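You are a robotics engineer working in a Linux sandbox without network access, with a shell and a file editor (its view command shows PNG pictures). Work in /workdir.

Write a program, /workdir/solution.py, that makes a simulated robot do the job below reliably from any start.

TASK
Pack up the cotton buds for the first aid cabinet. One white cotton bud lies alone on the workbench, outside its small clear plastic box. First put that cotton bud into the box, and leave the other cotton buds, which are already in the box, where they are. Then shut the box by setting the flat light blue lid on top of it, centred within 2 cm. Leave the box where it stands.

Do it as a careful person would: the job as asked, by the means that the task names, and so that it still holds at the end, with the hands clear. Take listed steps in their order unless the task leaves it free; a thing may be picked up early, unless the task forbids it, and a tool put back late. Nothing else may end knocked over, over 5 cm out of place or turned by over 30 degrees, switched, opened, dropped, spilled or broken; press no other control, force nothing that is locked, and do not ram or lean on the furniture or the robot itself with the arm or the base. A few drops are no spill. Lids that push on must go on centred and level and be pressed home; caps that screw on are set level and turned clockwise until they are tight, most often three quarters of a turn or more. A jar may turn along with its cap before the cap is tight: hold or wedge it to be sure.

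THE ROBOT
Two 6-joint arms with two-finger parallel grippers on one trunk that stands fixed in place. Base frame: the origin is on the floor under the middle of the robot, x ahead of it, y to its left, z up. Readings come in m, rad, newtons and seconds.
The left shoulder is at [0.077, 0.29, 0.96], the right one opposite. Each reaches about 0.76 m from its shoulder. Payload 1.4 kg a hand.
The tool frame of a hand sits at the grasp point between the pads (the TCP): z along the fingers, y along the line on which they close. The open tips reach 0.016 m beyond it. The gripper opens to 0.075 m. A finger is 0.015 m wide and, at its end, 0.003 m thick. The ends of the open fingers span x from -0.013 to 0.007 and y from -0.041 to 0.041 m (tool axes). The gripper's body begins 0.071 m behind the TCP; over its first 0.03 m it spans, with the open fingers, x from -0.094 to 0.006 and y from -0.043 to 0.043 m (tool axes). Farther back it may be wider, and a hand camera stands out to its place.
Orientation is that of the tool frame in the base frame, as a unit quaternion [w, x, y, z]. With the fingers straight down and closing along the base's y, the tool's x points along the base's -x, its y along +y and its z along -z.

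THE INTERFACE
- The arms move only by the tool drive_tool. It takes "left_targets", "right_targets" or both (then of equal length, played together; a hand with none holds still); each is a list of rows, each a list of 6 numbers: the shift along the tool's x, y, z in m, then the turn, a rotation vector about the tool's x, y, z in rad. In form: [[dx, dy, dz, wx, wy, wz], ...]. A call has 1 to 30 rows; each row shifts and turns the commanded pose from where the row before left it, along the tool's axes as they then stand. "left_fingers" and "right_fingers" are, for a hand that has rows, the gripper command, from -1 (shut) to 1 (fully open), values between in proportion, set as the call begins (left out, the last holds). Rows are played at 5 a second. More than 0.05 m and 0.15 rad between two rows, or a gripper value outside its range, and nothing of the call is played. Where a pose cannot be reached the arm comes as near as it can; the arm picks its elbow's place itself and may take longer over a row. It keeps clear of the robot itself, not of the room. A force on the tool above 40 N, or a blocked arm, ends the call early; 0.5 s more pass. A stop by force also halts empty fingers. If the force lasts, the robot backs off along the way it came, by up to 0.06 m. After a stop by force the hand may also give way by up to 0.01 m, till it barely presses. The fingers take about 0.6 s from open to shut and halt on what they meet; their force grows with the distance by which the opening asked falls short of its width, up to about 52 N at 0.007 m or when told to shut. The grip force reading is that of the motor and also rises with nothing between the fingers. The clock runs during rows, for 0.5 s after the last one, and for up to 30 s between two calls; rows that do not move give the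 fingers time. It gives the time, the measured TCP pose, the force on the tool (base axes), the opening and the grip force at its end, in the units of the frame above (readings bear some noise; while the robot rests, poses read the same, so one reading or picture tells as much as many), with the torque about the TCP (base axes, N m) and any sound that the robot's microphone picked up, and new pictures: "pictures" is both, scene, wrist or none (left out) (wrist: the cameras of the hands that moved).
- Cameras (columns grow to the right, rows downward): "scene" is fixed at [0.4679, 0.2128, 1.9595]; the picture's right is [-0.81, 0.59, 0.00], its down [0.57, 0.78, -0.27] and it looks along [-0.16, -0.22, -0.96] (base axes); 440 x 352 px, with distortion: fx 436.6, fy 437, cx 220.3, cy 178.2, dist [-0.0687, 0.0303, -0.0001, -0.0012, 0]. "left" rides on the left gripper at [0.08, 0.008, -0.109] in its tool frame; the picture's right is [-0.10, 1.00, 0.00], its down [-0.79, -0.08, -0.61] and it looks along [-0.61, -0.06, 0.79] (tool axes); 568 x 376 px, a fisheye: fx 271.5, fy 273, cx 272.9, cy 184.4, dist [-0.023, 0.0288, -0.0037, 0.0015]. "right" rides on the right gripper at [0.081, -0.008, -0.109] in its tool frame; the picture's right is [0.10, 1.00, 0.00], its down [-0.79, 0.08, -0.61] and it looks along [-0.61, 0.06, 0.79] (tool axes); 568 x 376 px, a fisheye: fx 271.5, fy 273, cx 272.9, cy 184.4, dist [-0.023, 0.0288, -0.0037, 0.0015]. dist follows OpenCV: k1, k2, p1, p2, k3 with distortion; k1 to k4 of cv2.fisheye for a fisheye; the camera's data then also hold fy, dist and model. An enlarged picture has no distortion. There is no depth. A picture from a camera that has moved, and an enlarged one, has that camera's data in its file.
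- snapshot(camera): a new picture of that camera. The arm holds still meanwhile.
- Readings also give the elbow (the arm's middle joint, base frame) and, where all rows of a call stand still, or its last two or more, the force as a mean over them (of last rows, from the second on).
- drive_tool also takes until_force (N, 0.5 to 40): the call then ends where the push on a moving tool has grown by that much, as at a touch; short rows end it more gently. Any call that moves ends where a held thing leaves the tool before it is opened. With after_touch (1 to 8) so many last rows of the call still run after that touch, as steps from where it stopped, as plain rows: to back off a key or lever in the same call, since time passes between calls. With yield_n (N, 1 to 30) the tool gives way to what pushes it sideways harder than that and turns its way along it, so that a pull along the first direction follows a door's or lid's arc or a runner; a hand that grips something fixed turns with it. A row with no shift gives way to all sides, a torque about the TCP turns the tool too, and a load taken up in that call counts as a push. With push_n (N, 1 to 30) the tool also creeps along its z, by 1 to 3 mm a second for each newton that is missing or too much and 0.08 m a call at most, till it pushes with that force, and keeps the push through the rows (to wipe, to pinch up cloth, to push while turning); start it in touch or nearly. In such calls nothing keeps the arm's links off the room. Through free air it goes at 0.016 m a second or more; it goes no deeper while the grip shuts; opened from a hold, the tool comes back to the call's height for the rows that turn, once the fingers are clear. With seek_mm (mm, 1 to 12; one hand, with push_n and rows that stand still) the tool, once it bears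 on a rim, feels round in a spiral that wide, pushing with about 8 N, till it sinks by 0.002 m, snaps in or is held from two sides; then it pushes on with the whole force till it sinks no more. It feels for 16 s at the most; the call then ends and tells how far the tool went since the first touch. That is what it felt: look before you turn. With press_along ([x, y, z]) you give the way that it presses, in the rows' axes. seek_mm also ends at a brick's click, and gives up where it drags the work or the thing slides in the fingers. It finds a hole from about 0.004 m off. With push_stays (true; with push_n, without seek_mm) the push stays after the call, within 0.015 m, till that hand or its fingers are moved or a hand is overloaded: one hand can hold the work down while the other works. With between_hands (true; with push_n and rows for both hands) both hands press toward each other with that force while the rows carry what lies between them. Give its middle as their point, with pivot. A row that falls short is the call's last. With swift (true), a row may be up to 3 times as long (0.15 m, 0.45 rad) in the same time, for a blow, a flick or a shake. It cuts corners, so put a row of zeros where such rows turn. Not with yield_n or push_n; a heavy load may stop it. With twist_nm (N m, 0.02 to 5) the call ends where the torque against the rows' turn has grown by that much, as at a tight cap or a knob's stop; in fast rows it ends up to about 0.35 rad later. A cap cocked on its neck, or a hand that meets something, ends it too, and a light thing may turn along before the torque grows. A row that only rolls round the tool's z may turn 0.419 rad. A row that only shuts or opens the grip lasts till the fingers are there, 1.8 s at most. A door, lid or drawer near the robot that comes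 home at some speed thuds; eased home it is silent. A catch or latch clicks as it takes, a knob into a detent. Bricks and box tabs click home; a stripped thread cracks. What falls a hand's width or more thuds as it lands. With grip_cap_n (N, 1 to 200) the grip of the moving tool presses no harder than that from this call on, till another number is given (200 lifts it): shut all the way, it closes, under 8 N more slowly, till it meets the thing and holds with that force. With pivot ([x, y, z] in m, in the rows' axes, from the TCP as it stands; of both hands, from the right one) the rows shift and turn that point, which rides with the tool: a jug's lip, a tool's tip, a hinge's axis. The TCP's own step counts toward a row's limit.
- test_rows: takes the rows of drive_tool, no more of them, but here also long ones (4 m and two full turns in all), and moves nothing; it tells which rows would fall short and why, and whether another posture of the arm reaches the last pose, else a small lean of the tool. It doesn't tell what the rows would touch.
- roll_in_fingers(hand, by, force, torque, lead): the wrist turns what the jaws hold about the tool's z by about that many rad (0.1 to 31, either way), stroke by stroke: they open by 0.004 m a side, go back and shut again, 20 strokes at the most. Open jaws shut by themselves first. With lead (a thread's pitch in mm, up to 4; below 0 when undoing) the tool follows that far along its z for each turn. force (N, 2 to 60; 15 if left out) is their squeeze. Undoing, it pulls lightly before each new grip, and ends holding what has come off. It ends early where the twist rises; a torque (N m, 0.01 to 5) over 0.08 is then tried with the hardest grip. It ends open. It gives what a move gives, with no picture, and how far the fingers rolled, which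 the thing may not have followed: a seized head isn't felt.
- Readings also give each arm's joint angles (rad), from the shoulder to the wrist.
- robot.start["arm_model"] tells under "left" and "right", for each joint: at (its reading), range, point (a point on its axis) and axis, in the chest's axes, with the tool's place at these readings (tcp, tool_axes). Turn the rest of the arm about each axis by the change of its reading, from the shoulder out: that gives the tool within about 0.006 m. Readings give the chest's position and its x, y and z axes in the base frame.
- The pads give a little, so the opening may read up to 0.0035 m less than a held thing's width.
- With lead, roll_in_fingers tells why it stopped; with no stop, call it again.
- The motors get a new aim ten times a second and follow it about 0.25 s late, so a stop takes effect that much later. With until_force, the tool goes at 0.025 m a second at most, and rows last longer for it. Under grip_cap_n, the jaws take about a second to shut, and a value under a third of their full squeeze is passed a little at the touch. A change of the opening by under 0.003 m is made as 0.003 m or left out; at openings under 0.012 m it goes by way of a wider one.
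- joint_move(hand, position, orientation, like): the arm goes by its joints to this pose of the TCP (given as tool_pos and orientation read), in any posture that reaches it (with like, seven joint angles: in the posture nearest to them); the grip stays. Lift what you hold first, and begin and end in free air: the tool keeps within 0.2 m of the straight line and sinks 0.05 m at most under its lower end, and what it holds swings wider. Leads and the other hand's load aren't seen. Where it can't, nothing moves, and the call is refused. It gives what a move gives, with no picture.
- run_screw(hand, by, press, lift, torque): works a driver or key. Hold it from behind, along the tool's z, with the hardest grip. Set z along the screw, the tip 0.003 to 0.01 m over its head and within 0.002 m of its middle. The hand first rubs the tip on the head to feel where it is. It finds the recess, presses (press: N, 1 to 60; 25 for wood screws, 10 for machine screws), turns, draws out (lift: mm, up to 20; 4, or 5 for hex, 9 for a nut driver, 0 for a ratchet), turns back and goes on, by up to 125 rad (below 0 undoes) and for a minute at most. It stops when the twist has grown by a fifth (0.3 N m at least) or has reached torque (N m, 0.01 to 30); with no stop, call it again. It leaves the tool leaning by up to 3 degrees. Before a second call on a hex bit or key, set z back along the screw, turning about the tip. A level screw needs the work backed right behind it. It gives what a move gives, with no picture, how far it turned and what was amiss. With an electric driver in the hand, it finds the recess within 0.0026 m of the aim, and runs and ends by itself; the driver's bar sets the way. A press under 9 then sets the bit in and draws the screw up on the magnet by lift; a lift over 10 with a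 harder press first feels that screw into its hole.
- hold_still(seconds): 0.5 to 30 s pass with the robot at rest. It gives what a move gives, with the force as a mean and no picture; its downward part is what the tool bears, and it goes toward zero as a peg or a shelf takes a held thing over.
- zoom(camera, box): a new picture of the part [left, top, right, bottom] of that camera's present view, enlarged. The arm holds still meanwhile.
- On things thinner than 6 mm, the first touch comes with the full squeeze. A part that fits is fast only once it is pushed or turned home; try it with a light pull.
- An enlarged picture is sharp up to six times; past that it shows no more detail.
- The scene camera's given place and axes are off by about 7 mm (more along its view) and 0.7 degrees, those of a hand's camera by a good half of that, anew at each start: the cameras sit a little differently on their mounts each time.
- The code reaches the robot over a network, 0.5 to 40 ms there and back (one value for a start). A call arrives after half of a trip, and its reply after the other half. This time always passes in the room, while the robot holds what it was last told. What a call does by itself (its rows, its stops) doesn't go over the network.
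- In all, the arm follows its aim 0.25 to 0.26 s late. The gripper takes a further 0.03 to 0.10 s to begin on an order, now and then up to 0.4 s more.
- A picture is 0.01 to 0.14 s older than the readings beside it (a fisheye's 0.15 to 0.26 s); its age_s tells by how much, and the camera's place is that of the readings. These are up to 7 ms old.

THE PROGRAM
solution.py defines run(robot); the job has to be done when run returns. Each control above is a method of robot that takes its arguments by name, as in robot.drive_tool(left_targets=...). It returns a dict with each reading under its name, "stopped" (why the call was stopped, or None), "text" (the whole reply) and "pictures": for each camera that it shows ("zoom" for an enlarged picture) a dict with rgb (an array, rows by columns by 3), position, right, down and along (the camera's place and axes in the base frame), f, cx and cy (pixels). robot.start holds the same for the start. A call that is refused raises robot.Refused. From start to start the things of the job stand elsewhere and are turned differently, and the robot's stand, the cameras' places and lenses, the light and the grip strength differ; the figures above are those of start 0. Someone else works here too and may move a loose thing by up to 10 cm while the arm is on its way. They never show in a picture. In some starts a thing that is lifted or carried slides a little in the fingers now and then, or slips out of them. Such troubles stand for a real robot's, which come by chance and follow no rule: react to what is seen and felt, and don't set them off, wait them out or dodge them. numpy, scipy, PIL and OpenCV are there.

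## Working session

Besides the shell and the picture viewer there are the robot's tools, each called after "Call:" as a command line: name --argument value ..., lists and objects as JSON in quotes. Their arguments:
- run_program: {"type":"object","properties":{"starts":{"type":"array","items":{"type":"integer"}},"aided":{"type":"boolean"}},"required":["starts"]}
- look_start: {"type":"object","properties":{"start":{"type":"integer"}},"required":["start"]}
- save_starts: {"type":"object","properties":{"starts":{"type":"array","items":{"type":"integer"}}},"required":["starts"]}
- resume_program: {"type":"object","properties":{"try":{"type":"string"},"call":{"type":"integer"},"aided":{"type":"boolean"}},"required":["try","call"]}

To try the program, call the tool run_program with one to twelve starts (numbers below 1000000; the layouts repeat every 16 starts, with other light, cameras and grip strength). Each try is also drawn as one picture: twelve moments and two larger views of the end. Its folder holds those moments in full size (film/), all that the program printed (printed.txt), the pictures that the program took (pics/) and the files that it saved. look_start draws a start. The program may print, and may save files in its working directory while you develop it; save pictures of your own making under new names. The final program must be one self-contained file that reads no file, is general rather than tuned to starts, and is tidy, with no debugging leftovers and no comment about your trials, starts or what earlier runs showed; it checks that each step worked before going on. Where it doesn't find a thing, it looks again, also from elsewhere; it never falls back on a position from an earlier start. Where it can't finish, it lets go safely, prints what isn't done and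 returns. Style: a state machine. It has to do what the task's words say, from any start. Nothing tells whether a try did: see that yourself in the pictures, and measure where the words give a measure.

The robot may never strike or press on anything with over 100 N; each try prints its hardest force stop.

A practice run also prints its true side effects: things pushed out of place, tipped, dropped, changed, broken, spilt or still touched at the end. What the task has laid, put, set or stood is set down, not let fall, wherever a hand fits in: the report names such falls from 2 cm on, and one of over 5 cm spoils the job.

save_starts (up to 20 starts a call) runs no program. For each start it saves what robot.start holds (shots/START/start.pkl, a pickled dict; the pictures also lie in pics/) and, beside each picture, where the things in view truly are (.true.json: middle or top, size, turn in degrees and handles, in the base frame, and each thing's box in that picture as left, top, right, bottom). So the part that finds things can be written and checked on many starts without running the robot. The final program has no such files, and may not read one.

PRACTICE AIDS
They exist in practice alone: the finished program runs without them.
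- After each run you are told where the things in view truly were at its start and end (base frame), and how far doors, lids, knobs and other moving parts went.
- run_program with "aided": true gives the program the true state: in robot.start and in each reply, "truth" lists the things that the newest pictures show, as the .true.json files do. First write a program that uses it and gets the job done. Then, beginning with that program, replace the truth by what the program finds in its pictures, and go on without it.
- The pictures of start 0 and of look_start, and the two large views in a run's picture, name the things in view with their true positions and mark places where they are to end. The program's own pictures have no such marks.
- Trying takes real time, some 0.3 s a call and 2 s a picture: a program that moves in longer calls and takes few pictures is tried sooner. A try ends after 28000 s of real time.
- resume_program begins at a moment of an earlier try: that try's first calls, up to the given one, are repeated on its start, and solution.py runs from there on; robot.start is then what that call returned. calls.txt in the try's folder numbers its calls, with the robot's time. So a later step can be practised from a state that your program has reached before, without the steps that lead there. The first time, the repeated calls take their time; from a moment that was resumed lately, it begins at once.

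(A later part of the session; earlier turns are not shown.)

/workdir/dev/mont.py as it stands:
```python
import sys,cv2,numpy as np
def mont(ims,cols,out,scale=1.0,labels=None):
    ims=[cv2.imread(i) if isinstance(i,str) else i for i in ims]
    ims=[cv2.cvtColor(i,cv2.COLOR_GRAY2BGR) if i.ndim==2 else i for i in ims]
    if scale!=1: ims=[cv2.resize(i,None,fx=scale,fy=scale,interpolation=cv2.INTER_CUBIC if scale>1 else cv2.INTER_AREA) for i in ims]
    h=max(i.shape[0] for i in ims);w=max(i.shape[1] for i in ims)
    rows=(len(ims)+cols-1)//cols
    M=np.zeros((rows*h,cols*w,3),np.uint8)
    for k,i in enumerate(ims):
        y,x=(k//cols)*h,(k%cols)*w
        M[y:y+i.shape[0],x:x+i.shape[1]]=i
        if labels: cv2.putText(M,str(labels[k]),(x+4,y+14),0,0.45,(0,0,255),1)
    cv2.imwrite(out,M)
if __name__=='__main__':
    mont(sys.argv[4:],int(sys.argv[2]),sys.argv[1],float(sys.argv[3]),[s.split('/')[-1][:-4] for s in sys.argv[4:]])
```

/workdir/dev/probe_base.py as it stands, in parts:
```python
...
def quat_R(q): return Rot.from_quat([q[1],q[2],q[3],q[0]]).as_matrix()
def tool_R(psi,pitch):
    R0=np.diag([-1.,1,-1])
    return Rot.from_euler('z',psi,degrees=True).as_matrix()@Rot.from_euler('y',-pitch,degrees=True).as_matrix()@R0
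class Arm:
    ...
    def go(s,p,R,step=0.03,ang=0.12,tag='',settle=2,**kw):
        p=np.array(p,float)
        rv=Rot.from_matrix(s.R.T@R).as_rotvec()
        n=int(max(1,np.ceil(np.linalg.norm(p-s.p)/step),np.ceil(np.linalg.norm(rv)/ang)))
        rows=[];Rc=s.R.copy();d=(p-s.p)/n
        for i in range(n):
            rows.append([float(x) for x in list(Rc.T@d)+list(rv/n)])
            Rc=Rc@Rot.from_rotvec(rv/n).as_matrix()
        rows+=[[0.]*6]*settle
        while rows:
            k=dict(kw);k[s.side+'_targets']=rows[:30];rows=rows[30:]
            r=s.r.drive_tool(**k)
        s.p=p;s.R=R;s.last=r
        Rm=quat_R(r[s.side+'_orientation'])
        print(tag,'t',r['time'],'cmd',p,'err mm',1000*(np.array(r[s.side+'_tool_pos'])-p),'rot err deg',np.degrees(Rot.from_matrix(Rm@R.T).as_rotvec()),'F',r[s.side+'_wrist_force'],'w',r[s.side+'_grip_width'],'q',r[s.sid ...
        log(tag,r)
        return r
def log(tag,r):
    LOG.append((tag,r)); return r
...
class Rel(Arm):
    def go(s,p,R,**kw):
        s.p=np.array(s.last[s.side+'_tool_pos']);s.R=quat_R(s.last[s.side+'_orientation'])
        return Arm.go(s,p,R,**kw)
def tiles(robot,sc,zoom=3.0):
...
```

View /workdir/v1.png

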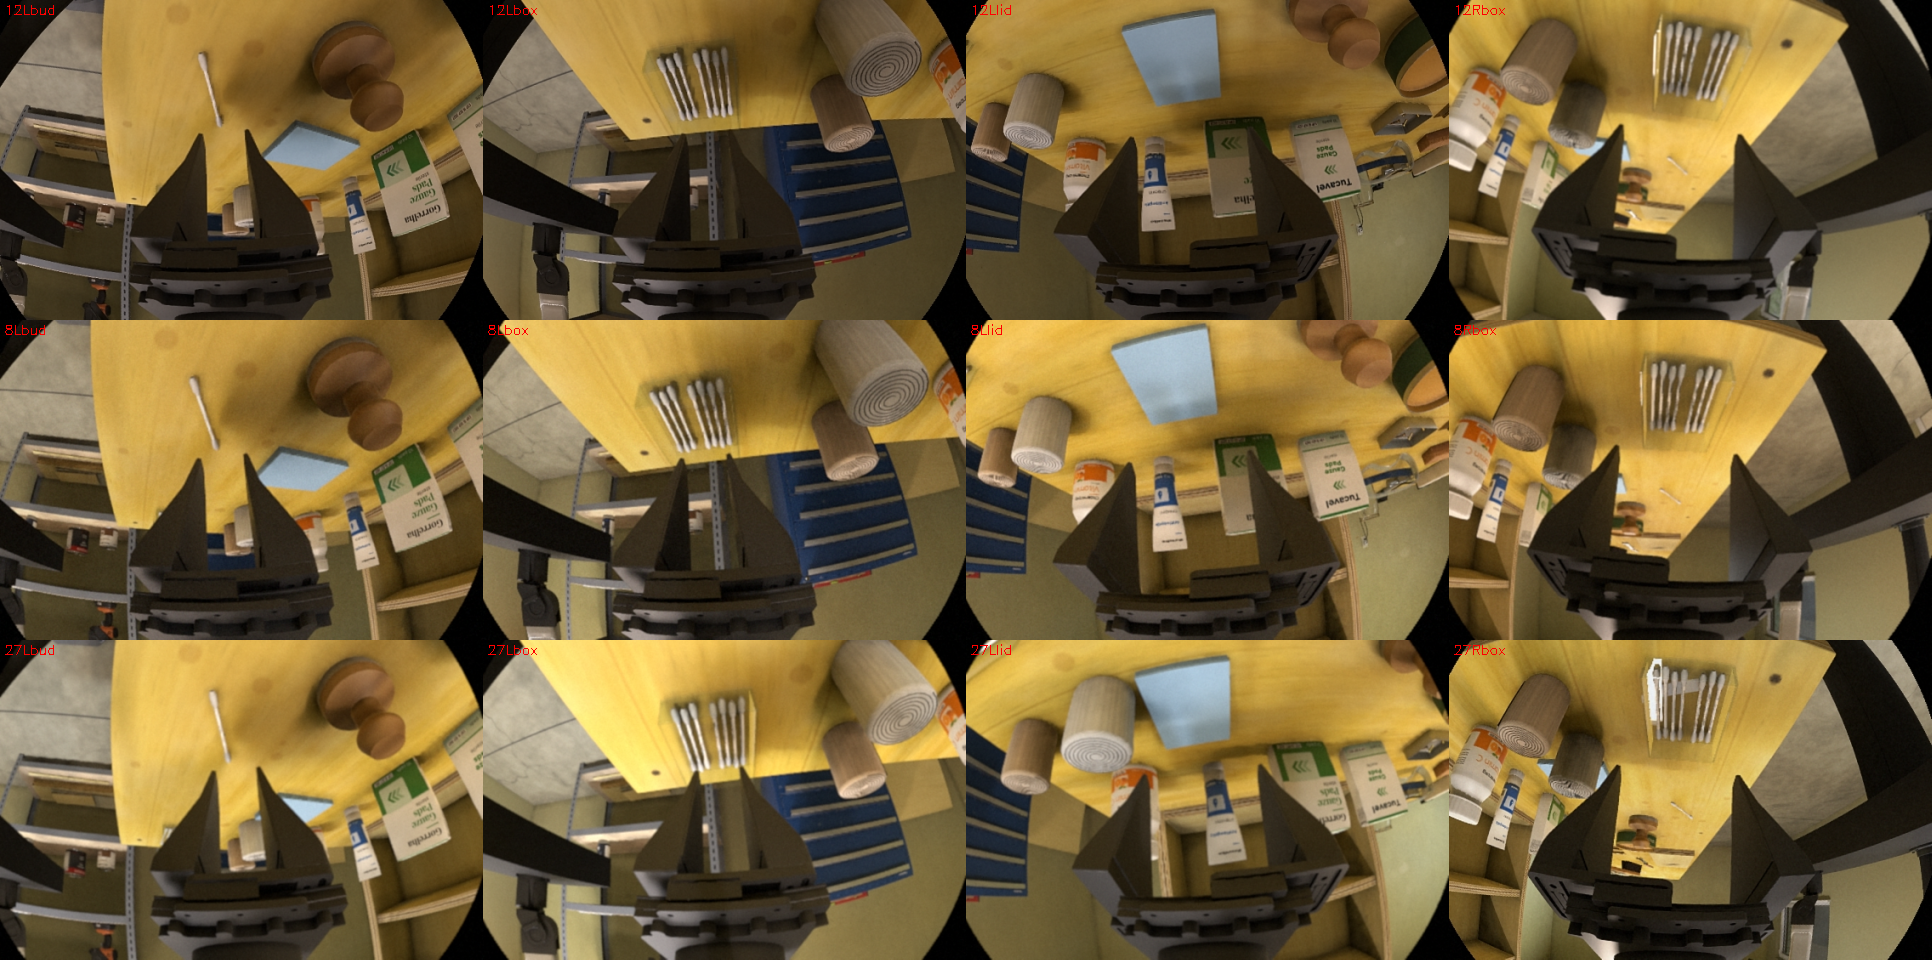

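View /workdir/v2.png

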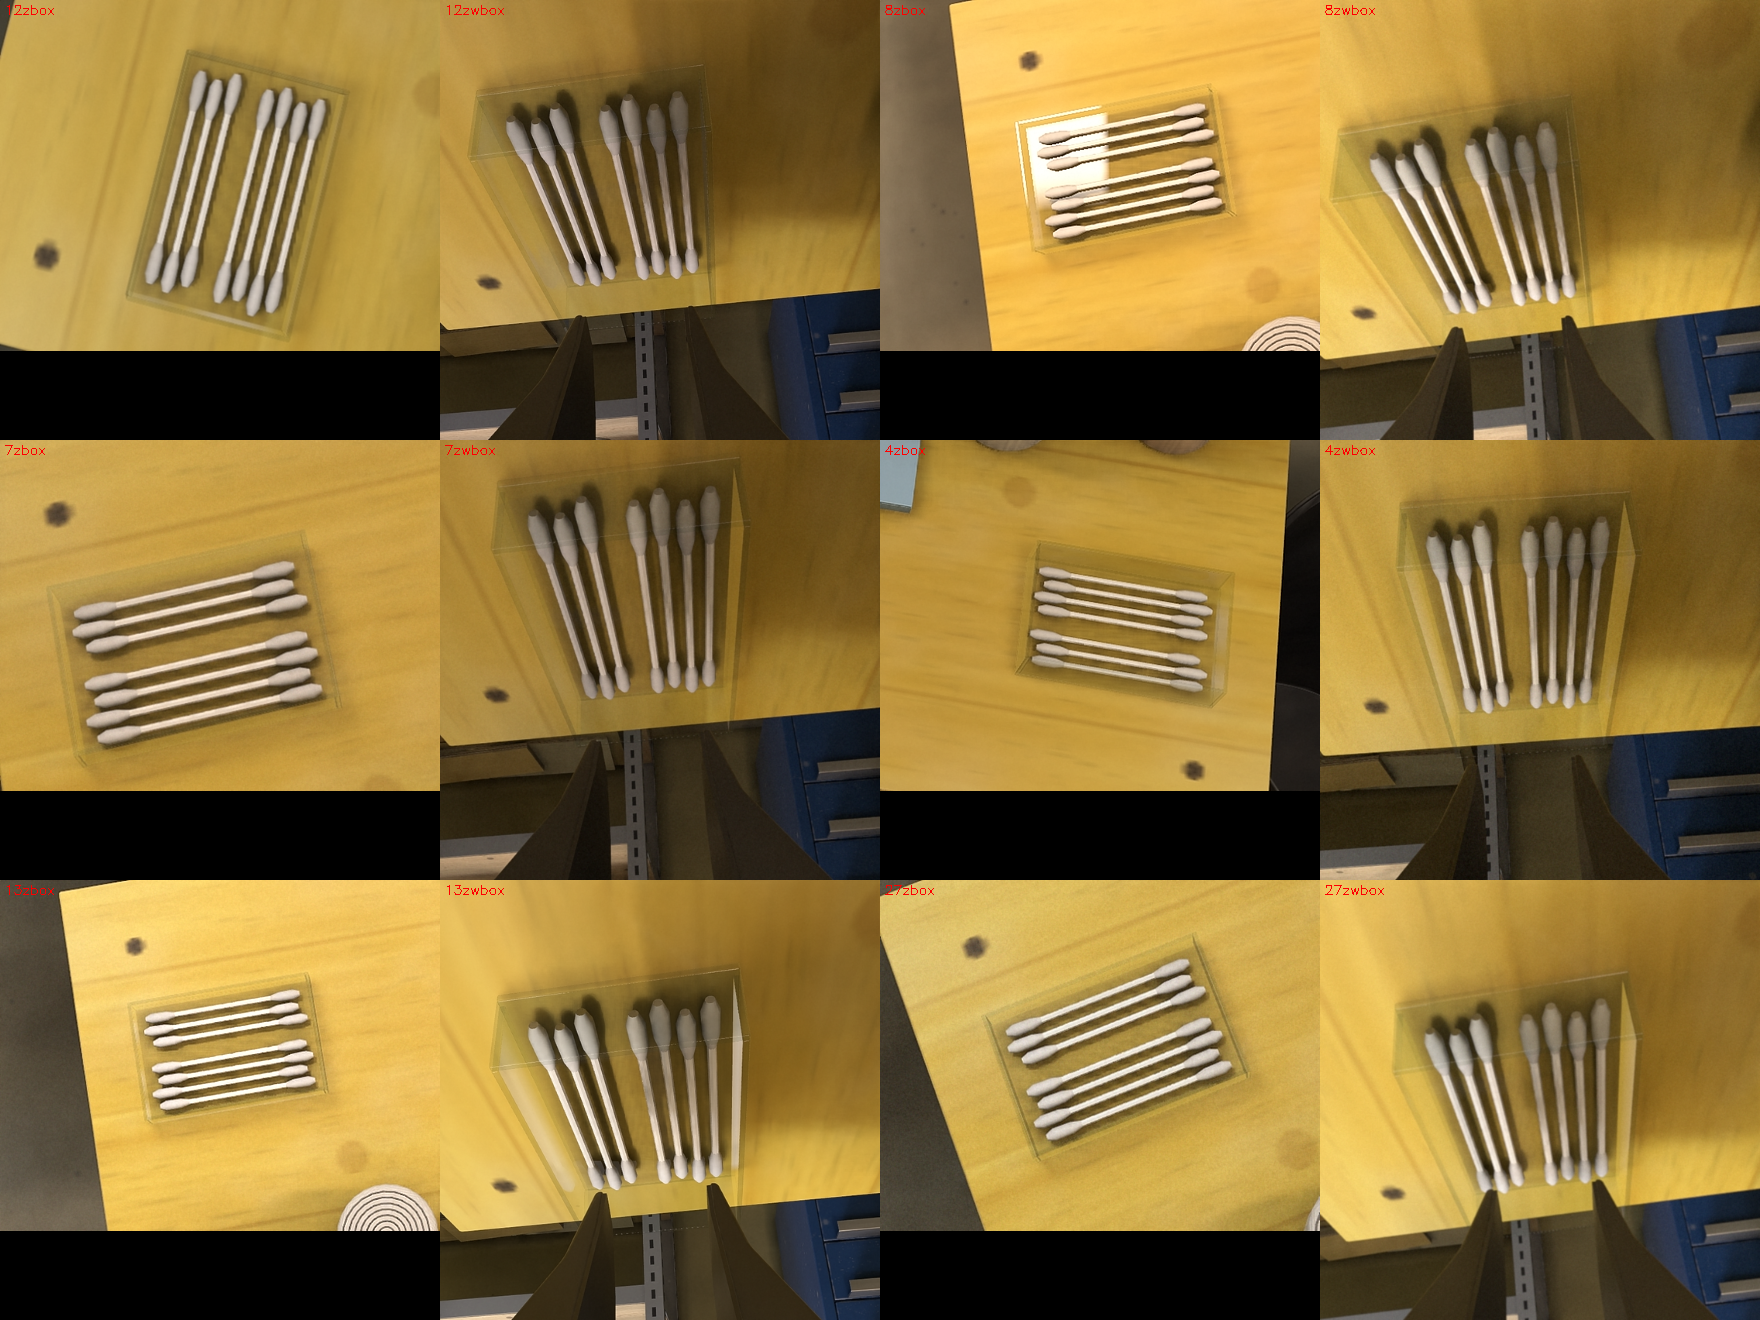

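```bash
mkdir -p /workdir/parts; cd /workdir; cat > parts/10_geometry.py <<'EOF'
# ---------------------------------------------------------------- geometry

def pose(rotation=np.eye(3), position=(0, 0, 0)):
    matrix = np.eye(4)
    matrix[:3, :3] = rotation
    matrix[:3, 3] = position
    return matrix


def turn(vector):
    return Rotation.from_rotvec(vector).as_matrix()


def turn_vector(rotation):
    return Rotation.from_matrix(rotation).as_rotvec()


def flat_pose(x, y, z, yaw):
    return pose(turn([0, 0, yaw]), (x, y, z))


def yaw_of(matrix):
    return np.arctan2(matrix[1, 0], matrix[0, 0])


def apply(matrix, points):
    return np.asarray(points) @ matrix[:3, :3].T + matrix[:3, 3]


def nudged(matrix, step):
    """The pose shifted by step[:3] and turned about its own origin by step[3:]."""
    return pose(turn(step[3:]) @ matrix[:3, :3], matrix[:3, 3] + step[:3])


def difference(goal, matrix):
    """The step that nudges matrix to goal."""
    return np.r_[goal[:3, 3] - matrix[:3, 3], turn_vector(goal[:3, :3] @ matrix[:3, :3].T)]


def raised(matrix, height):
    return pose(matrix[:3, :3], matrix[:3, 3] + [0, 0, height])


def hand_rotation(heading, lean):
    """Fingers down and leaning towards heading, closing on a level line across it."""
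    return turn([0, 0, heading]) @ turn([0, -lean, 0]) @ np.diag([-1.0, 1.0, -1.0])


def unit(vectors):
    return vectors / np.linalg.norm(vectors, axis=-1, keepdims=True)


def blur(image, sigma):
    return cv2.GaussianBlur(np.asarray(image, np.float32), (0, 0), sigma)


def disc(radius):
    return cv2.getStructuringElement(cv2.MORPH_ELLIPSE, (2 * radius + 1, 2 * radius + 1))


def sample(image, pixels):
    """Image values at sub-pixel places, given as an array of rows by columns by 2."""
    return cv2.remap(image, pixels.astype(np.float32), None, cv2.INTER_LINEAR)


class View:
    """A picture with its lens and the pose of its camera."""

    def __init__(self, picture):
        self.rgb = np.ascontiguousarray(picture["rgb"])
        self.size = np.array(self.rgb.shape[1::-1])
        axes = np.stack([picture["right"], picture["down"], picture["along"]], axis=1)
        self.pose = pose(Rotation.from_matrix(axes).as_matrix(), picture["position"])
        self.focal = np.array([picture["f"], picture.get("fy", picture["f"])])
        self.centre = np.array([picture["cx"], picture["cy"]]) - 0.5
        self.fisheye = picture.get("model") == "fisheye"
        self.dist = np.array(picture.get("dist", np.zeros(5)), float)

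    def pixels(self, points):
        x, y, z = np.moveaxis((np.asarray(points) - self.pose[:3, 3]) @ self.pose[:3, :3], -1, 0)
        k = self.dist
        if self.fisheye:
            radius = np.hypot(x, y) + 1e-12
            angle = np.arctan2(radius, z)
            a2 = angle * angle
            gain = angle * (1 + a2 * (k[0] + a2 * (k[1] + a2 * (k[2] + a2 * k[3])))) / radius
            u, v = x * gain, y * gain
        else:
            x, y = x / np.maximum(z, 1e-3), y / np.maximum(z, 1e-3)
            r2 = x * x + y * y
            gain = 1 + r2 * (k[0] + r2 * (k[1] + r2 * k[4]))
            u = x * gain + 2 * k[2] * x * y + k[3] * (r2 + 2 * x * x)
            v = y * gain + 2 * k[3] * x * y + k[2] * (r2 + 2 * y * y)
        return np.stack([u, v], axis=-1) * self.focal + self.centre

    def rays(self, pixels):
        pixels = np.asarray(pixels, float)
        lens = np.array([[self.focal[0], 0, self.centre[0]], [0, self.focal[1], self.centre[1]], [0, 0, 1]])
        undistort = cv2.fisheye.undistortPoints if self.fisheye else cv2.undistortPoints
        flat = undistort(pixels.reshape(-1, 1, 2), lens, self.dist).reshape(pixels.shape)
        return unit(np.concatenate([flat, np.ones_like(flat[..., :1])], axis=-1)) @ self.pose[:3, :3].T

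    def on_level(self, pixels, height):
        rays = self.rays(pixels)
        return self.pose[:3, 3] + rays * ((height - self.pose[2, 3]) / rays[..., 2:])

    def inside(self, pixels, margin=2):
        return np.all((pixels >= margin) & (pixels <= self.size - 1 - margin), axis=-1)
EOF
cat > parts/00_head.py <<'EOF'
import copy
import itertools

import cv2
import numpy as np
from scipy import ndimage, optimize
from scipy.spatial.transform import Rotation

EOF
cat > parts/20_map.py <<'EOF'
# ---------------------------------------------------------------- the map of the bench top

CELL = 0.001
AREA = (0.16, 0.78, -0.42, 0.52)


def chroma(rgb):
    light = np.log(np.asarray(rgb, np.float32) + 8)
    return np.stack([light[..., 0] - light[..., 1], light[..., 1] - light[..., 2]], axis=-1)


def wood_mask(rgb, valid):
    """Cells in the colour of the bench top, which is the commonest warm colour in view."""
    tint = chroma(blur(rgb, 1.0))
    warm = valid & (tint[..., 1] > 0.4) & (tint[..., 0] > 0) & (rgb[..., 1] > 45)
    if warm.sum() < 200:
        return warm
    off = tint - np.median(tint[warm], axis=0)
    return valid & (np.abs(off[..., 0]) < 0.13) & (off[..., 1] > -0.33) & (off[..., 1] < 0.45) & (rgb[..., 1] > 40)


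def grain(rgb, mask, fine, coarse):
    """The pattern of the wood between two scales, without shading and with strong marks tamed."""
    light = np.log(np.asarray(rgb, np.float32) @ np.float32([0.3, 0.6, 0.1]) + 8)
    weight = mask.astype(np.float32)

    def smooth(image, sigma):
        return blur(image * weight, sigma) / (blur(weight, sigma) + 1e-6)

    band = smooth(light, fine) - smooth(light, coarse)
    band -= smooth(band, coarse)
    return 0.02 * np.tanh(band / 0.02) * weight


class BenchMap:
    """The bench top from above, pieced together from the scene camera. Its frame is the job's frame."""

    def __init__(self, views, height):
        self.height = height
        xs, ys = np.arange(AREA[0], AREA[1], CELL), np.arange(AREA[2], AREA[3], CELL)
        self.points = np.stack(np.broadcast_arrays(xs[:, None], ys[None, :], height), axis=-1)
        total, weights = np.zeros(self.points.shape, np.float32), np.zeros(self.points.shape[:2], np.float32)
        for view in views:
            pixels = view.pixels(self.points)
            border = np.minimum(pixels, view.size - 1 - pixels).min(axis=-1)
            weight = np.clip((border - 1) / 20, 0, 1) * (view.focal[0] / 1000) ** 4
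            total += sample(view.rgb.astype(np.float32), pixels) * weight[..., None]
            weights += weight
        self.rgb = total / (weights[..., None] + 1e-9)
        self.wood = wood_mask(self.rgb, weights > 0)
        self.mask = cv2.erode(self.wood.astype(np.uint8), disc(2)) > 0
        self.grains = {scales: grain(self.rgb, self.mask, *scales) for scales in ((2.0, 7.0), (1.0, 4.0))}

    def window(self, centre, reach):
        low = np.maximum(np.round((centre[:2] - reach - self.points[0, 0, :2]) / CELL).astype(int), 0)
        high = np.maximum(np.round((centre[:2] + reach - self.points[0, 0, :2]) / CELL).astype(int), low + 1)
        return slice(low[0], high[0]), slice(low[1], high[1])

    def seen_from(self, view, window, coarsest):
        """The view laid onto the map, and the cells where it shows wood sharply enough."""
        points = self.points[window]
        pixels = view.pixels(points)
        offset = points - view.pose[:3, 3]
        footprint = (offset ** 2).sum(axis=-1) / np.abs(offset[..., 2]) / view.focal[0]
        valid = view.inside(pixels) & (footprint < coarsest)
        rgb = sample(blur(view.rgb, 0.7), pixels)
        return rgb, cv2.erode(wood_mask(rgb, valid).astype(np.uint8), disc(2)) > 0

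    def slide(self, points, camera):
        """How far points of the top seem to move, in x and y, per step of the camera's pose."""
        rays = points - camera[:3, 3]
        moves = np.concatenate([np.broadcast_to(np.eye(3), (len(rays), 3, 3)), np.cross(np.eye(3), rays[:, None])], axis=1)
        return moves[..., :2] - moves[..., 2:] * (rays[:, None, :2] / rays[:, None, 2:])

    def refine(self, view, scales, rounds):
        """Moves view.pose till the grain matches. Returns the match, its area and the pose's covariance."""
        window = self.window(view.pose[:3, 3] + 0.1 * view.pose[:3, 2], 0.22)
        theirs = self.grains[scales][window]
        their_slope = np.stack(np.gradient(theirs), axis=-1) / CELL
        for _ in range(rounds):
            rgb, mask = self.seen_from(view, window, 0.003)
            mask &= self.mask[window]
            ours = grain(rgb, mask, *scales)
            mask = cv2.erode(mask.astype(np.uint8), disc(2)) > 0
            if mask.sum() < 2000:
                return 0.0, 0.0, np.eye(6)
            error = (ours * (theirs[mask].std() / ours[mask].std()) - theirs) * mask
            local = (blur(error ** 2, 5) / (blur(mask, 5) + 1e-6))[mask]
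            weight = 1 / (local + np.median(local))
            slide = self.slide(self.points[window][mask], view.pose)
            our_slope = np.stack(np.gradient(ours), axis=-1) * (theirs[mask].std() / ours[mask].std() / CELL)
            a = np.einsum("nij,nj->ni", slide, their_slope[mask])
            b = np.einsum("nij,nj->ni", slide, our_slope[mask])
            both = (a + b) / 2
            normal = (both * weight[:, None]).T @ both
            shared = (a * weight[:, None]).T @ b
            step = np.linalg.solve(0.3 * normal + 0.35 * (shared + shared.T), both.T @ (weight * error[mask]))
            view.pose = nudged(view.pose, step)
            if np.abs(slide.transpose(0, 2, 1) @ step).max() < 1e-4:
                break
        match = (weight * ours[mask] * theirs[mask]).sum() / np.sqrt((weight * ours[mask] ** 2).sum() * (weight * theirs[mask] ** 2).sum())
        return match, mask.sum() * CELL ** 2, 30 * np.linalg.inv(0.5 * (shared + shared.T))

    def guesses(self, view, tilt, swing, rise, shift):
        """The likeliest camera poses within so many steps of tilt, swing and rise and so far a shift."""
        window = self.window(view.pose[:3, 3] + 0.1 * view.pose[:3, 2], 0.2)
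        rgb, mask = self.seen_from(view, window, 0.003)
        ours = np.tanh(grain(rgb, mask, 2.0, 7.0) / 0.006)[::2, ::2]
        theirs = np.tanh(self.grains[2.0, 7.0][window] / 0.006)[::2, ::2]
        pad = int(shift / (2 * CELL))
        theirs = np.pad(theirs, pad)
        corners = np.float32([[0.3, 0.3], [0.7, 0.3], [0.7, 0.7], [0.3, 0.7]]) * ours.shape
        origin = self.points[window][0, 0]
        rays = (origin + np.c_[corners * 2 * CELL, np.zeros(4)] - view.pose[:3, 3])
        middle = np.array(np.nonzero(mask)).mean(axis=1) / 2 if mask.any() else corners.mean(axis=0)
        found = []
        for rx, ry, rz, dz in itertools.product(range(-tilt, tilt + 1), range(-tilt, tilt + 1), range(-swing, swing + 1), range(-rise, rise + 1)):
            camera = nudged(view.pose, np.array([0, 0, dz * 0.045 * -rays[0, 2], rx * 0.04, ry * 0.04, rz * 0.035]))
            turned = rays @ view.pose[:3, :3] @ camera[:3, :3].T
            landed = camera[:3, 3] + turned * (self.height - camera[2, 3]) / turned[:, 2:]
            landed = (landed - origin)[:, :2] / (2 * CELL)
            warp = cv2.getPerspectiveTransform(np.float32(corners[:, ::-1]), np.float32(landed[:, ::-1]))
            back = middle[::-1] - cv2.perspectiveTransform(middle[None, None, ::-1].copy(), warp)[0, 0]
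            warp = np.array([[1, 0, back[0]], [0, 1, back[1]], [0, 0, 1]]) @ warp
            warped = cv2.warpPerspective(ours, warp, ours.shape[::-1])
            _, best, _, at = cv2.minMaxLoc(cv2.matchTemplate(theirs, warped, cv2.TM_CCORR))
            camera[:2, 3] += (np.array(at) - pad + back)[::-1] * 2 * CELL
            found.append((best / (np.linalg.norm(warped) + 1e-9), camera))
        return [camera for _, camera in sorted(found, key=lambda item: -item[0])]
EOF
cat > dev/load.py <<'EOF'
import glob,sys,pickle,json,time
for f in sorted(glob.glob('/workdir/parts/*.py')): exec(compile(open(f).read(),f,'exec'))
sys.path.insert(0,'/workdir/dev')
from mont import mont
np.set_printoptions(precision=2, suppress=True, linewidth=170)
def bgr(x): return np.clip(x,0,255).astype(np.uint8)[...,::-1].copy()
def fmt(d): return np.r_[d[:3]*1000,np.degrees(d[3:])]
EOF
cat > dev/t4.py <<'EOF'
exec(open('dev/load.py').read())
ims=[]
for s in (12,8,7,4,13,27):
    L=pickle.load(open(f'runs/003_start{s}/log.pkl','rb'))
    M=BenchMap([View(list(r['pictures'].values())[0]) for t,r in L if t in('scene','tile')],0.78)
    w=(slice(120,520),slice(200,780))
    o=bgr(M.rgb);o[~M.mask]//=3
    ims+=[o[w]]
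    print('start',s)
    for t,r in L:
        if t[0] in 'LR' and r['pictures']:
            v=View(list(r['pictures'].values())[0]);p0=v.pose.copy()
            t0=time.time()
            g=M.guesses(v,2,3,2,0.04)
            t1=time.time()
            v.pose=g[0]
            m1=M.refine(v,(2.0,7.0),8)
            m,a,C=M.refine(v,(1.0,4.0),10)
            print(t,'%.1f %.1f'%(t1-t0,time.time()-t1),'m %.2f %.2f area %.0f'%(m1[0],m,a*1e4),'g',fmt(difference(v.pose,g[0])),'d',fmt(difference(v.pose,p0)),'sd',fmt(np.sqrt(np.abs(np.diag(C)))))
mont(ims,3,'v1.png')
EOF
python3 dev/t4.py
```

```text
start 12
Lbud 1.5 0.4 m 0.89 0.81 area 579 g [-3.44 -1.46 -6.24 -0.44 -1.29  0.19] d [12.31  3.18  2.15  1.87  1.   -1.8 ] sd [0.27 0.27 0.28 0.05 0.06 0.04]
Lbud 1.4 0.4 m 0.80 0.78 area 449 g [-3.31 -1.69 -3.39 -0.43 -1.22  0.15] d [13.4   3.04  1.82  1.88  1.07 -1.84] sd [0.18 0.22 0.24 0.06 0.06 0.04]
Lbox 1.4 0.7 m 0.53 0.44 area 214 g [10.06  0.95 -4.15 -0.23  3.55  0.41] d [35.36  5.73 -4.15  1.99  5.85 -1.67] sd [1.24 2.21 1.81 0.73 0.25 0.28]
Lbox 1.4 0.2 m 0.78 0.80 area 252 g [-0.62 -1.56 -0.12  0.16  0.16  0.61] d [16.85  2.45 -0.12  2.45  0.17 -1.4 ] sd [0.27 0.33 0.28 0.12 0.05 0.08]
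Llid 1.4 0.4 m 0.84 0.73 area 522 g [-2.33 -0.15  0.29 -0.09 -0.28  0.06] d [ 3.19  7.18  0.29  2.21  2.01 -1.94] sd [0.19 0.43 0.3  0.06 0.07 0.06]
Llid 1.4 0.4 m 0.83 0.72 area 502 g [-1.82 -0.88  0.18 -0.12 -0.29  0.05] d [ 3.06  7.14  0.18  2.17  2.   -1.95] sd [0.17 0.4  0.27 0.06 0.07 0.07]
Rbox 1.4 0.3 m 0.83 0.73 area 424 g [-4.48  0.04 -1.61  0.31 -0.36 -0.72] d [ 6.   -5.2   5.95  0.29 -2.66  1.28] sd [0.37 0.41 0.38 0.1  0.07 0.05]
Rbox 1.4 0.5 m 0.69 0.70 area 386 g [-8.8  -1.13  0.33  0.44 -2.65 -0.67] d [ 6.46 -5.43  5.79  0.4  -2.66  1.33] sd [0.33 0.39 0.31 0.11 0.08 0.06]
start 8
Lbud 1.4 0.4 m 0.86 0.69 area 581 g [-4.69 -1.89 -3.77 -0.39 -0.86  0.55] d [15.   15.18 -3.77  1.94 -0.86 -3.44] sd [0.35 0.36 0.41 0.08 0.09 0.05]
Lbud 1.4 0.4 m 0.73 0.64 area 455 g [-2.63 -2.82 -2.81 -0.27 -0.73  0.52] d [15.35 15.58 -2.81  2.05 -0.73 -3.48] sd [0.26 0.3  0.36 0.1  0.09 0.06]
Lbox 1.4 0.2 m 0.79 0.72 area 206 g [ 0.13  1.47  1.86 -0.12  0.52  0.88] d [18.82  9.7  -6.11  2.17 -1.76 -3.13] sd [0.53 1.03 0.79 0.32 0.1  0.12]
Lbox 1.4 0.4 m 0.74 0.71 area 239 g [-5.69 -1.25 -1.76 -0.53 -1.6   0.83] d [19.17 11.69 -6.99  1.81 -1.6  -3.15] sd [0.3  0.4  0.33 0.15 0.07 0.1 ]
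Llid 1.4 0.5 m 0.81 0.61 area 527 g [ 5.34  7.97  2.54 -1.07  1.2  -1.63] d [ 2.83 21.89 -4.28  3.49  1.12 -3.68] sd [0.24 0.54 0.37 0.07 0.09 0.08]
Llid 1.3 0.5 m 0.80 0.63 area 496 g [ -3.76 -11.79  -4.93   1.22  -1.41   2.45] d [ 2.63 21.52 -4.93  3.53  1.   -3.52] sd [0.19 0.45 0.31 0.06 0.08 0.07]
Rbox 1.3 0.3 m 0.79 0.69 area 441 g [-3.38 -3.63  0.58  0.35 -0.24 -0.87] d [ 3.22  1.32  0.58 -1.93  2.06  1.14] sd [0.34 0.39 0.33 0.09 0.07 0.05]
Rbox 1.4 0.4 m 0.66 0.66 area 389 g [ 3.83  1.95 -4.49  0.44 -0.1   1.24] d [ 3.42  1.87  1.02 -1.87  2.17  1.25] sd [0.33 0.4  0.31 0.11 0.08 0.06]
start 7
Lbud 1.4 0.4 m 0.88 0.74 area 569 g [-1.99 -0.19  3.25  0.31 -0.07  0.16] d [ 8.01 -6.19  3.25  0.31 -0.07  0.16] sd [0.34 0.37 0.39 0.08 0.08 0.05]
Lbud 1.4 0.3 m 0.79 0.71 area 462 g [-1.02 -0.21  2.11  0.36 -0.01  0.13] d [ 8.98 -6.21  2.11  0.36 -0.01  0.13] sd [0.21 0.26 0.32 0.07 0.07 0.06]
Lbox 1.4 0.3 m 0.82 0.74 area 140 g [ 3.76 -4.07  1.33  0.8  -0.16 -1.72] d [ 7.71 -8.47  1.33  0.8  -0.18  0.29] sd [1.07 1.51 1.19 0.46 0.23 0.17]
Lbox 1.4 0.3 m 0.81 0.75 area 178 g [ 0.35 -7.49  5.06  2.74 -0.05  0.15] d [ 8.36 -7.91 -0.48  0.45 -0.05  0.15] sd [0.62 0.53 0.54 0.22 0.19 0.11]
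Llid 1.4 0.3 m 0.79 0.68 area 402 g [-1.98 -7.96  1.1   0.89 -0.07  1.56] d [ 7.79 -7.43  1.1   0.89 -0.06 -0.44] sd [0.27 0.65 0.45 0.1  0.11 0.09]
Llid 1.4 0.3 m 0.82 0.70 area 414 g [-1.41 -7.85  1.04  1.02 -0.03  1.67] d [ 8.17 -7.73  1.04  1.02 -0.01 -0.34] sd [0.21 0.53 0.36 0.09 0.09 0.09]
Rbox 1.4 0.3 m 0.81 0.72 area 303 g [ 4.01  2.97 -1.42 -0.03  0.04  0.97] d [  2.66 -17.78   5.99  -0.01  -2.25  -1.03] sd [0.55 0.52 0.47 0.13 0.14 0.06]
Rbox 1.4 0.5 m 0.73 0.67 area 281 g [ 2.53  1.94 -0.27  0.04 -0.15  1.01] d [  2.46 -17.75   5.29   0.07  -2.45  -0.99] sd [0.62 0.53 0.41 0.15 0.17 0.09]
start 4
Lbud 1.4 0.4 m 0.83 0.66 area 575 g [-4.17  1.22  0.54 -0.33 -0.53  0.15] d [ -3.68 -12.34   0.54   1.95  -0.52   2.17] sd [0.38 0.45 0.49 0.09 0.1  0.07]
Lbud 1.4 0.3 m 0.82 0.68 area 494 g [-0.29 -2.83 -3.69 -0.41 -0.42  0.1 ] d [ -2.8  -12.32   1.47   1.87  -0.41   2.12] sd [0.22 0.28 0.36 0.08 0.08 0.06]
Lbox 1.4 0.4 m 0.79 0.67 area 204 g [-4.55 -2.48  0.34  0.27 -0.78  0.42] d [-5.7  -8.8   0.34  2.55 -0.78  2.44] sd [0.73 1.07 0.81 0.3  0.13 0.15]
Lbox 1.4 0.5 m 0.71 0.68 area 232 g [-2.43 -0.41  0.6   0.11 -0.81  0.33] d [-5.1  -7.57  0.6   2.39 -0.81  2.35] sd [0.42 0.53 0.48 0.18 0.09 0.12]
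Llid 1.5 0.5 m 0.74 0.57 area 484 g [ 4.05 -1.95  2.58  0.47  1.    0.05] d [ -6.4  -20.59  -4.39   0.49  -1.3    2.04] sd [0.24 0.68 0.5  0.1  0.1  0.1 ]
Llid 1.5 0.5 m 0.75 0.56 area 462 g [ 3.68 -2.96  1.66  0.67  0.93  0.15] d [ -6.37 -21.16  -4.16   0.69  -1.37   2.14] sd [0.22 0.61 0.39 0.1  0.09 0.1 ]
Rbox 1.5 0.8 m 0.51 0.41 area 349 g [-31.4  -25.37  -0.39   3.59  -8.93  -1.6 ] d [-12.93 -37.32  -0.39  -1.11  -6.63   0.11] sd [1.48 2.36 1.71 0.48 0.37 0.16]
Rbox 1.5 0.4 m 0.72 0.69 area 353 g [-0.33  4.41  4.53 -1.5   0.29 -0.33] d [  9.84 -14.04  -1.05  -3.79   0.33   1.68] sd [0.29 0.37 0.28 0.1  0.07 0.06]
start 13
Lbud 1.4 0.3 m 0.90 0.81 area 567 g [-0.35 -3.16  4.96  1.11  0.1   0.24] d [ 0.07  3.48 -3.48  1.11  0.12 -1.77] sd [0.25 0.27 0.29 0.05 0.06 0.04]
Lbud 1.4 0.3 m 0.72 0.71 area 429 g [ 0.47 -2.24  2.77  1.17  0.18  0.17] d [ 0.4   3.58 -2.26  1.17  0.2  -1.84] sd [0.21 0.26 0.3  0.07 0.07 0.06]
Lbox 1.4 0.4 m 0.83 0.76 area 213 g [ -1.02 -13.17   9.38   3.59  -0.31   0.27] d [ 3.63  4.8  -6.21  1.31 -0.25 -1.74] sd [0.48 0.87 0.65 0.26 0.09 0.11]
Lbox 1.4 0.3 m 0.75 0.76 area 234 g [-1.33 -2.28  3.86  1.48 -0.24  0.4 ] d [ 2.87  4.61 -6.32  1.48 -0.22 -1.6 ] sd [0.3  0.33 0.34 0.14 0.08 0.09]
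Llid 1.4 0.5 m 0.82 0.72 area 560 g [-3.66  2.24 -3.79 -0.73 -1.28 -0.35] d [-3.6   7.28 -3.79  1.59  0.99 -2.34] sd [0.19 0.42 0.27 0.06 0.06 0.07]
Llid 1.4 0.4 m 0.83 0.72 area 547 g [-3.99  1.92 -3.59 -0.71 -1.39 -0.34] d [-3.87  7.17 -3.59  1.62  0.89 -2.33] sd [0.18 0.42 0.25 0.06 0.06 0.07]
Rbox 1.4 0.3 m 0.79 0.68 area 453 g [ 1.38  5.1   3.87 -1.08  0.54 -0.24] d [-19.87  -7.07  -3.59  -1.1    5.07  -6.3 ] sd [0.33 0.41 0.38 0.1  0.08 0.05]
Rbox 1.4 0.3 m 0.68 0.64 area 395 g [ 0.51  4.84  2.36 -1.09  0.54 -0.2 ] d [-19.94  -7.76  -3.23  -1.11   5.06  -6.26] sd [0.31 0.41 0.34 0.11 0.08 0.06]
start 27
Lbud 1.4 0.4 m 0.88 0.71 area 561 g [ -5.93   6.47 -10.13  -1.77  -2.03  -0.47] d [-2.4  10.81  6.71  2.84 -2.07 -2.4 ] sd [0.42 0.44 0.52 0.1  0.11 0.06]
Lbud 1.4 0.4 m 0.74 0.63 area 526 g [ 0.99 -2.    1.61  0.64  0.25 -0.43] d [-1.68 10.54  6.71  2.92 -2.04 -2.46] sd [0.27 0.33 0.41 0.1  0.09 0.07]
Lbox 1.4 0.2 m 0.79 0.68 area 166 g [-2.83 -7.8   3.37  2.3  -0.82 -0.08] d [-0.41 10.85  3.37  2.31 -3.08 -2.13] sd [0.94 2.1  1.27 0.55 0.17 0.23]
Lbox 1.4 0.5 m 0.62 0.63 area 241 g [-0.79 -8.07  3.45  2.34 -0.6  -0.33] d [ 0.22 11.11  3.45  2.34 -2.85 -2.38] sd [0.47 0.55 0.51 0.23 0.13 0.13]
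Llid 1.4 0.6 m 0.77 0.62 area 407 g [ -0.73 -11.56   6.9    1.28   1.2    1.58] d [-9.63  4.82  0.1   3.56 -1.02 -2.48] sd [0.25 0.72 0.52 0.11 0.11 0.1 ]
Llid 1.4 0.5 m 0.75 0.66 area 426 g [ 3.34  2.99  6.05 -0.93  1.52 -0.43] d [-9.37  4.81  0.47  3.61 -0.8  -2.48] sd [0.18 0.55 0.36 0.09 0.09 0.09]
Rbox 1.4 0.4 m 0.82 0.72 area 408 g [-4.99  3.93  3.66 -0.91 -0.79 -0.48] d [-11.58   5.16   3.66  -0.9   -0.8   -2.49] sd [0.34 0.41 0.36 0.1  0.07 0.05]
Rbox 1.4 0.4 m 0.71 0.67 area 375 g [ 8.03  2.4   3.82 -0.93  1.58  1.44] d [-11.1    4.87   3.82  -0.96  -0.75  -2.56] sd [0.32 0.37 0.33 0.11 0.08 0.06]
```

View /workdir/v1.png

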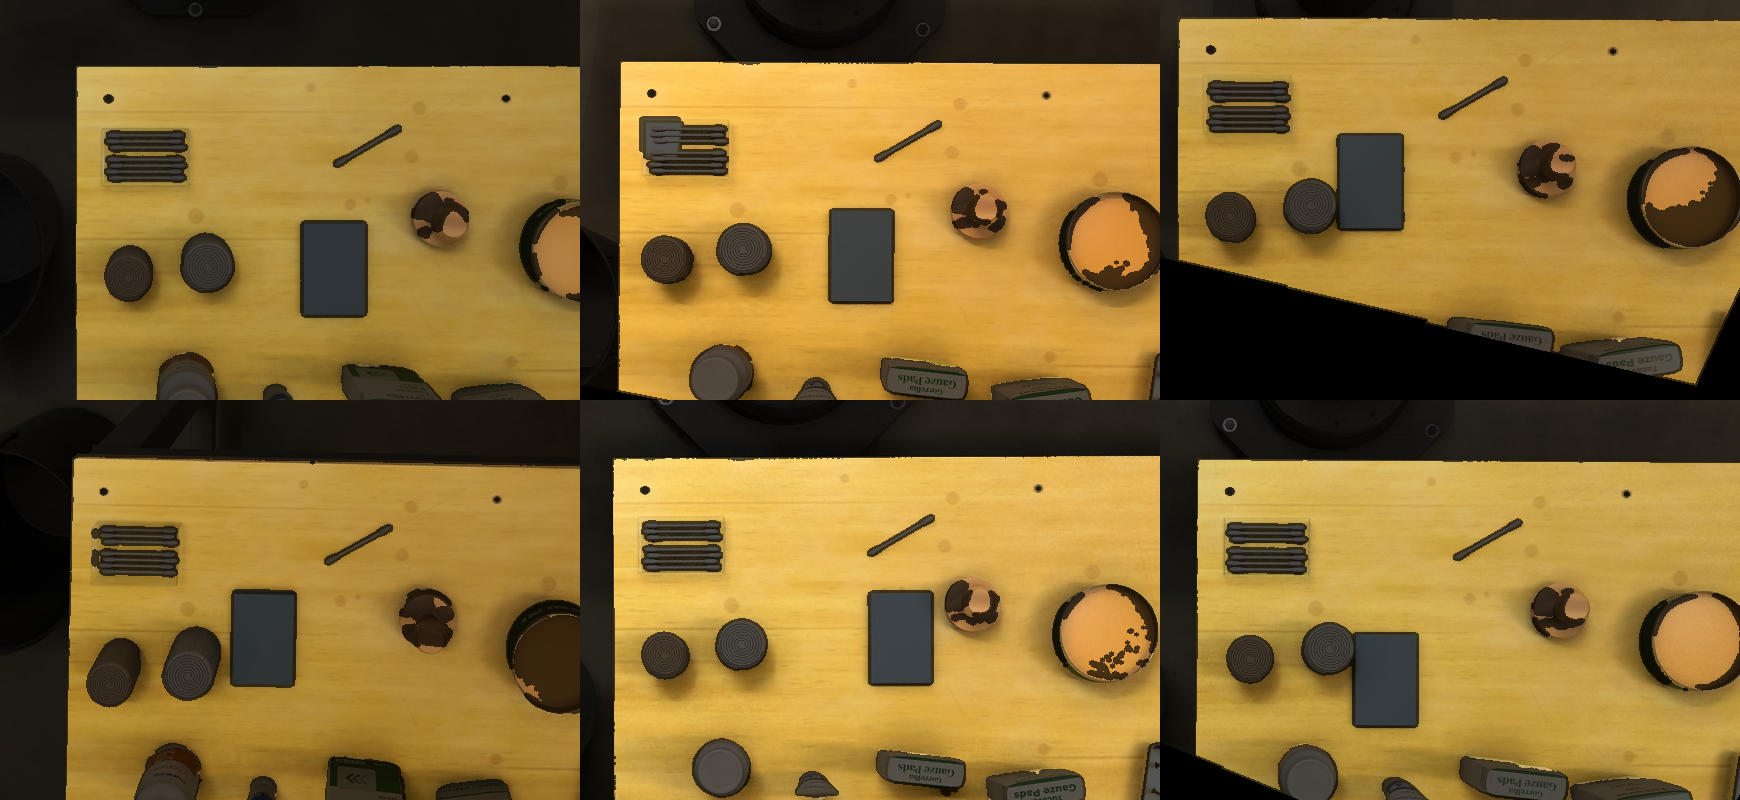

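```bash
cd /workdir; cat > dev/tail_log.py <<'EOF'

# ---- development logging only
import pickle as _pickle
class _Logged:
    def __init__(s, robot):
        s._r = robot; s.start = robot.start; s.Refused = robot.Refused; s.log = [("start", {}, robot.start)]
    def note(s, tag, data=None):
        s.log.append(("note", {"tag": tag}, data))
    def __getattr__(s, name):
        def call(**kw):
            r = getattr(s._r, name)(**kw); s.log.append((name, kw, r)); return r
        return call
_run = run
def run(robot):
    global LOGGED
    LOGGED = _Logged(robot)
    try: _run(LOGGED)
    finally: _pickle.dump(LOGGED.log, open("log.pkl", "wb"))
EOF
cat dev/probe_base.py | sed 's/^        print(tag,/        if 0: print(tag,/; s/^        log(tag,r)/        s.r.note(tag,(p,R))/' > dev/pb2.py
cat dev/pb2.py > solution.py; cat >> solution.py <<'EOF'
def run(robot):
    st=robot.start
    L=Arm(robot,'left');Rr=Arm(robot,'right')
    Rr.go([0.25,-0.47,1.02],tool_R(0,0),tag='parkR')
    L.go([0.25,0.47,1.02],tool_R(0,0),tag='parkL')
    sc=robot.snapshot(camera='scene')['pictures']['scene']
    tiles(robot,sc)
    L.go([0.36,0.15,0.95],tool_R(-30,20),tag='via')
    P=np.array([0.385,0.07,0.84]);R=tool_R(-30,30)
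    L.go(P+[0,0,.05],R,tag='hi',pictures='wrist')
    L.go(P,R,tag='lo',pictures='wrist')
    for f in (1,0,-0.5,-1,1,-0.5):
        L.go(P,R,tag='fing',left_fingers=f,settle=5)
        robot.zoom(camera='left',box=[180,100,370,226])
    for ax in (2,0,1):
        for d in (2,4,6,8,12,10,8,6,4,2,0,-2,-4,-6,-8,-4,0):
            Q=P.copy();Q[ax]+=d/1000
            L.go(Q,R,tag=f'step{ax} {d}',pictures='wrist' if d%4==0 else 'none',settle=1)
    L.go([0.385,0.0,0.86],tool_R(0,30),tag='show',left_fingers=-0.5)
    Rr.go([0.36,-0.25,0.97],tool_R(60,20),tag='via')
    Rr.go([0.40,-0.12,0.93],tool_R(90,35),tag='look',pictures='wrist')
    robot.zoom(camera='right',box=[200,60,400,260])
    Rr.go([0.36,-0.25,0.97],tool_R(60,20),tag='via')
    Rr.go([0.25,-0.47,1.02],tool_R(0,0),tag='parkR')
    for F in (3,5):
        L.go(P,R,tag='pre',pictures='wrist')
        d=L.R.T@np.array([0,0,-0.005])
        r=robot.drive_tool(left_targets=[[*map(float,d),0,0,0]]*16,until_force=F,pictures='wrist')
        robot.note('touch')
        print(r['text'][-900:]); print(r['stopped'])
        r=robot.drive_tool(left_targets=[[0,0,0,0,0,0]]*4,pictures='wrist')
        robot.note('rest')
        r=robot.drive_tool(left_targets=[[*map(float,-d),0,0,0]]*8,pictures='wrist')
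        robot.note('up')
        L.p=np.array(r['left_tool_pos']);L.R=quat_R(r['left_orientation'])
EOF
cat dev/tail_log.py >> solution.py
```

```text
(no output)
```

Call:
run_program --starts '[6]' --aided true

```text
start 6: the program ran to its end; ended at 97 s after 89 calls; force stops 0; side effects: none; picture: runs/004_start6/film.png
truly, at the start (base frame, m): cotton bud middle [0.42, 0.1, 0.782], turned -60.0 degrees; cotton bud box middle [0.43, -0.12, 0.791], turned -90.0 degrees; cotton bud box lid middle [0.537, 0.06, 0.784], turned 0.0 degrees; cotton bud middle [0.409, -0.12, 0.784], turned -90.0 degrees; cotton bud middle [0.415, -0.122, 0.784], turned -90.0 degrees; cotton bud middle [0.421, -0.118, 0.784], turned -90.0 degrees; cotton bud middle [0.433, -0.121, 0.784], turned -90.0 degrees; cotton bud middle [0.439, -0.118, 0.784], turned -90.0 degrees; cotton bud middle [0.445, -0.122, 0.784], turned -90.0 degrees; cotton bud middle [0.451, -0.119, 0.784], turned -90.0 degrees; bandage roll middle [0.54, -0.135, 0.805]; bandage roll middle [0.53, -0.06, 0.805]; spare shelf middle [0.43, 0.63, 0.789], turned -89.0 degrees; wax tin middle [0.52, 0.3, 0.797], turned -90.0 degrees; lid middle [0.65, -0.08, 0.87], turned -90.0 degrees; pill bottle middle [0.65, -0.08, 0.828], turned -90.0 degrees
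truly, at the end (base frame, m): cotton bud middle [0.42, 0.1, 0.782], turned -60.0 degrees; cotton bud box middle [0.43, -0.12, 0.791], turned -90.0 degrees; cotton bud box lid middle [0.537, 0.06, 0.784], turned 0.0 degrees; wax applicator middle [0.49, 0.17, 0.807], turned -90.0 degrees; bandage roll middle [0.53, -0.06, 0.805]; cotton bud middle [0.421, -0.118, 0.784], turned -90.0 degrees; cotton bud middle [0.409, -0.12, 0.784], turned -90.0 degrees; cotton bud middle [0.415, -0.122, 0.784], turned -90.0 degrees; cotton bud middle [0.439, -0.118, 0.784], turned -90.0 degrees; cotton bud middle [0.433, -0.121, 0.784], turned -90.0 degrees; cotton bud middle [0.451, -0.119, 0.784], turned -90.0 degrees; cotton bud middle [0.445, -0.122, 0.784], turned -90.0 degrees; bandage roll middle [0.54, -0.135, 0.805]; wax tin middle [0.52, 0.3, 0.797], turned -90.0 degrees; box of gauze pads middle [0.65, 0.11, 0.832], turned -96.0 degrees; antiseptic tube middle [0.67, 0.01, 0.836], turned -90.0 degrees
_orientation: [0.251, 0.25, 0.933, -0.065]
left_wrist_force: [0.0, 0.6, -0.7]
left_moment: [0.01, -0.04, 0.06]
left_grip_width: 0.0191
left_grip_force: 0.0
left_joint angles: [0.63, 0.342, 0.0, 2.072, 0.208, 1.628, 0.091]
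left_elbow: [0.1479, 0.236, 1.2089]
right_tool_pos: [0.2348, -0.4708, 1.0304]
right_orientation: [0.001, 0.015, 1.0, -0.01]
right_wrist_force: [-0.6, -0.3, -0.1]
right_moment: [-0.04, -0.01, 0.0]
right_grip_width: 0.0751
right_grip_force: 0.0
right_joint angles: [-0.658, 0.028, 0.0, 1.597, 1.503, 1.587, -0.628]
right_elbow: [0.0819, -0.3171, 1.224]
left joints allow a turn about the tool's z of: [2.269, -1.92]
chest position: [-0.0, -0.0001, 0.9599]
chest axes: [[1.0, 0.0, 0.0], [0.0, 1.0, 0.0], [0.0, 0.0, 1.0]]
stopped in row 3 (left hand): the force on the tool changed by as much as was asked; the commanded pose now lies on the row's line, as far along as the tool got
stopped in row 3 (left hand): the force on the tool changed by as much as was asked; the commanded pose now lies on the row's line, as far along as the tool got
eft_orientation: [0.259, 0.248, 0.931, -0.072]
left_wrist_force: [1.0, -1.4, 0.0]
left_moment: [-0.01, 0.04, 0.01]
left_grip_width: 0.0191
left_grip_force: 0.1
left_joint angles: [0.627, 0.438, 0.0, 2.114, 0.047, 1.62, 0.093]
left_elbow: [0.1669, 0.223, 1.1989]
right_tool_pos: [0.2349, -0.4707, 1.0304]
right_orientation: [0.001, 0.014, 1.0, -0.01]
right_wrist_force: [0.3, 1.3, 0.1]
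right_moment: [0.03, 0.03, 0.0]
right_grip_width: 0.0751
right_grip_force: 0.0
right_joint angles: [-0.656, 0.028, 0.0, 1.597, 1.504, 1.587, -0.628]
right_elbow: [0.0819, -0.3171, 1.224]
left joints allow a turn about the tool's z of: [2.269, -1.92]
chest position: [-0.0, -0.0001, 0.9599]
chest axes: [[1.0, 0.0, 0.0], [0.0, 1.0, 0.0], [0.0, 0.0, 1.0]]
stopped in row 13 (left hand): the force on the tool changed by as much as was asked; the commanded pose now lies on the row's line, as far along as the tool got
stopped in row 13 (left hand): the force on the tool changed by as much as was asked; the commanded pose now lies on the row's line, as far along as the tool got
```

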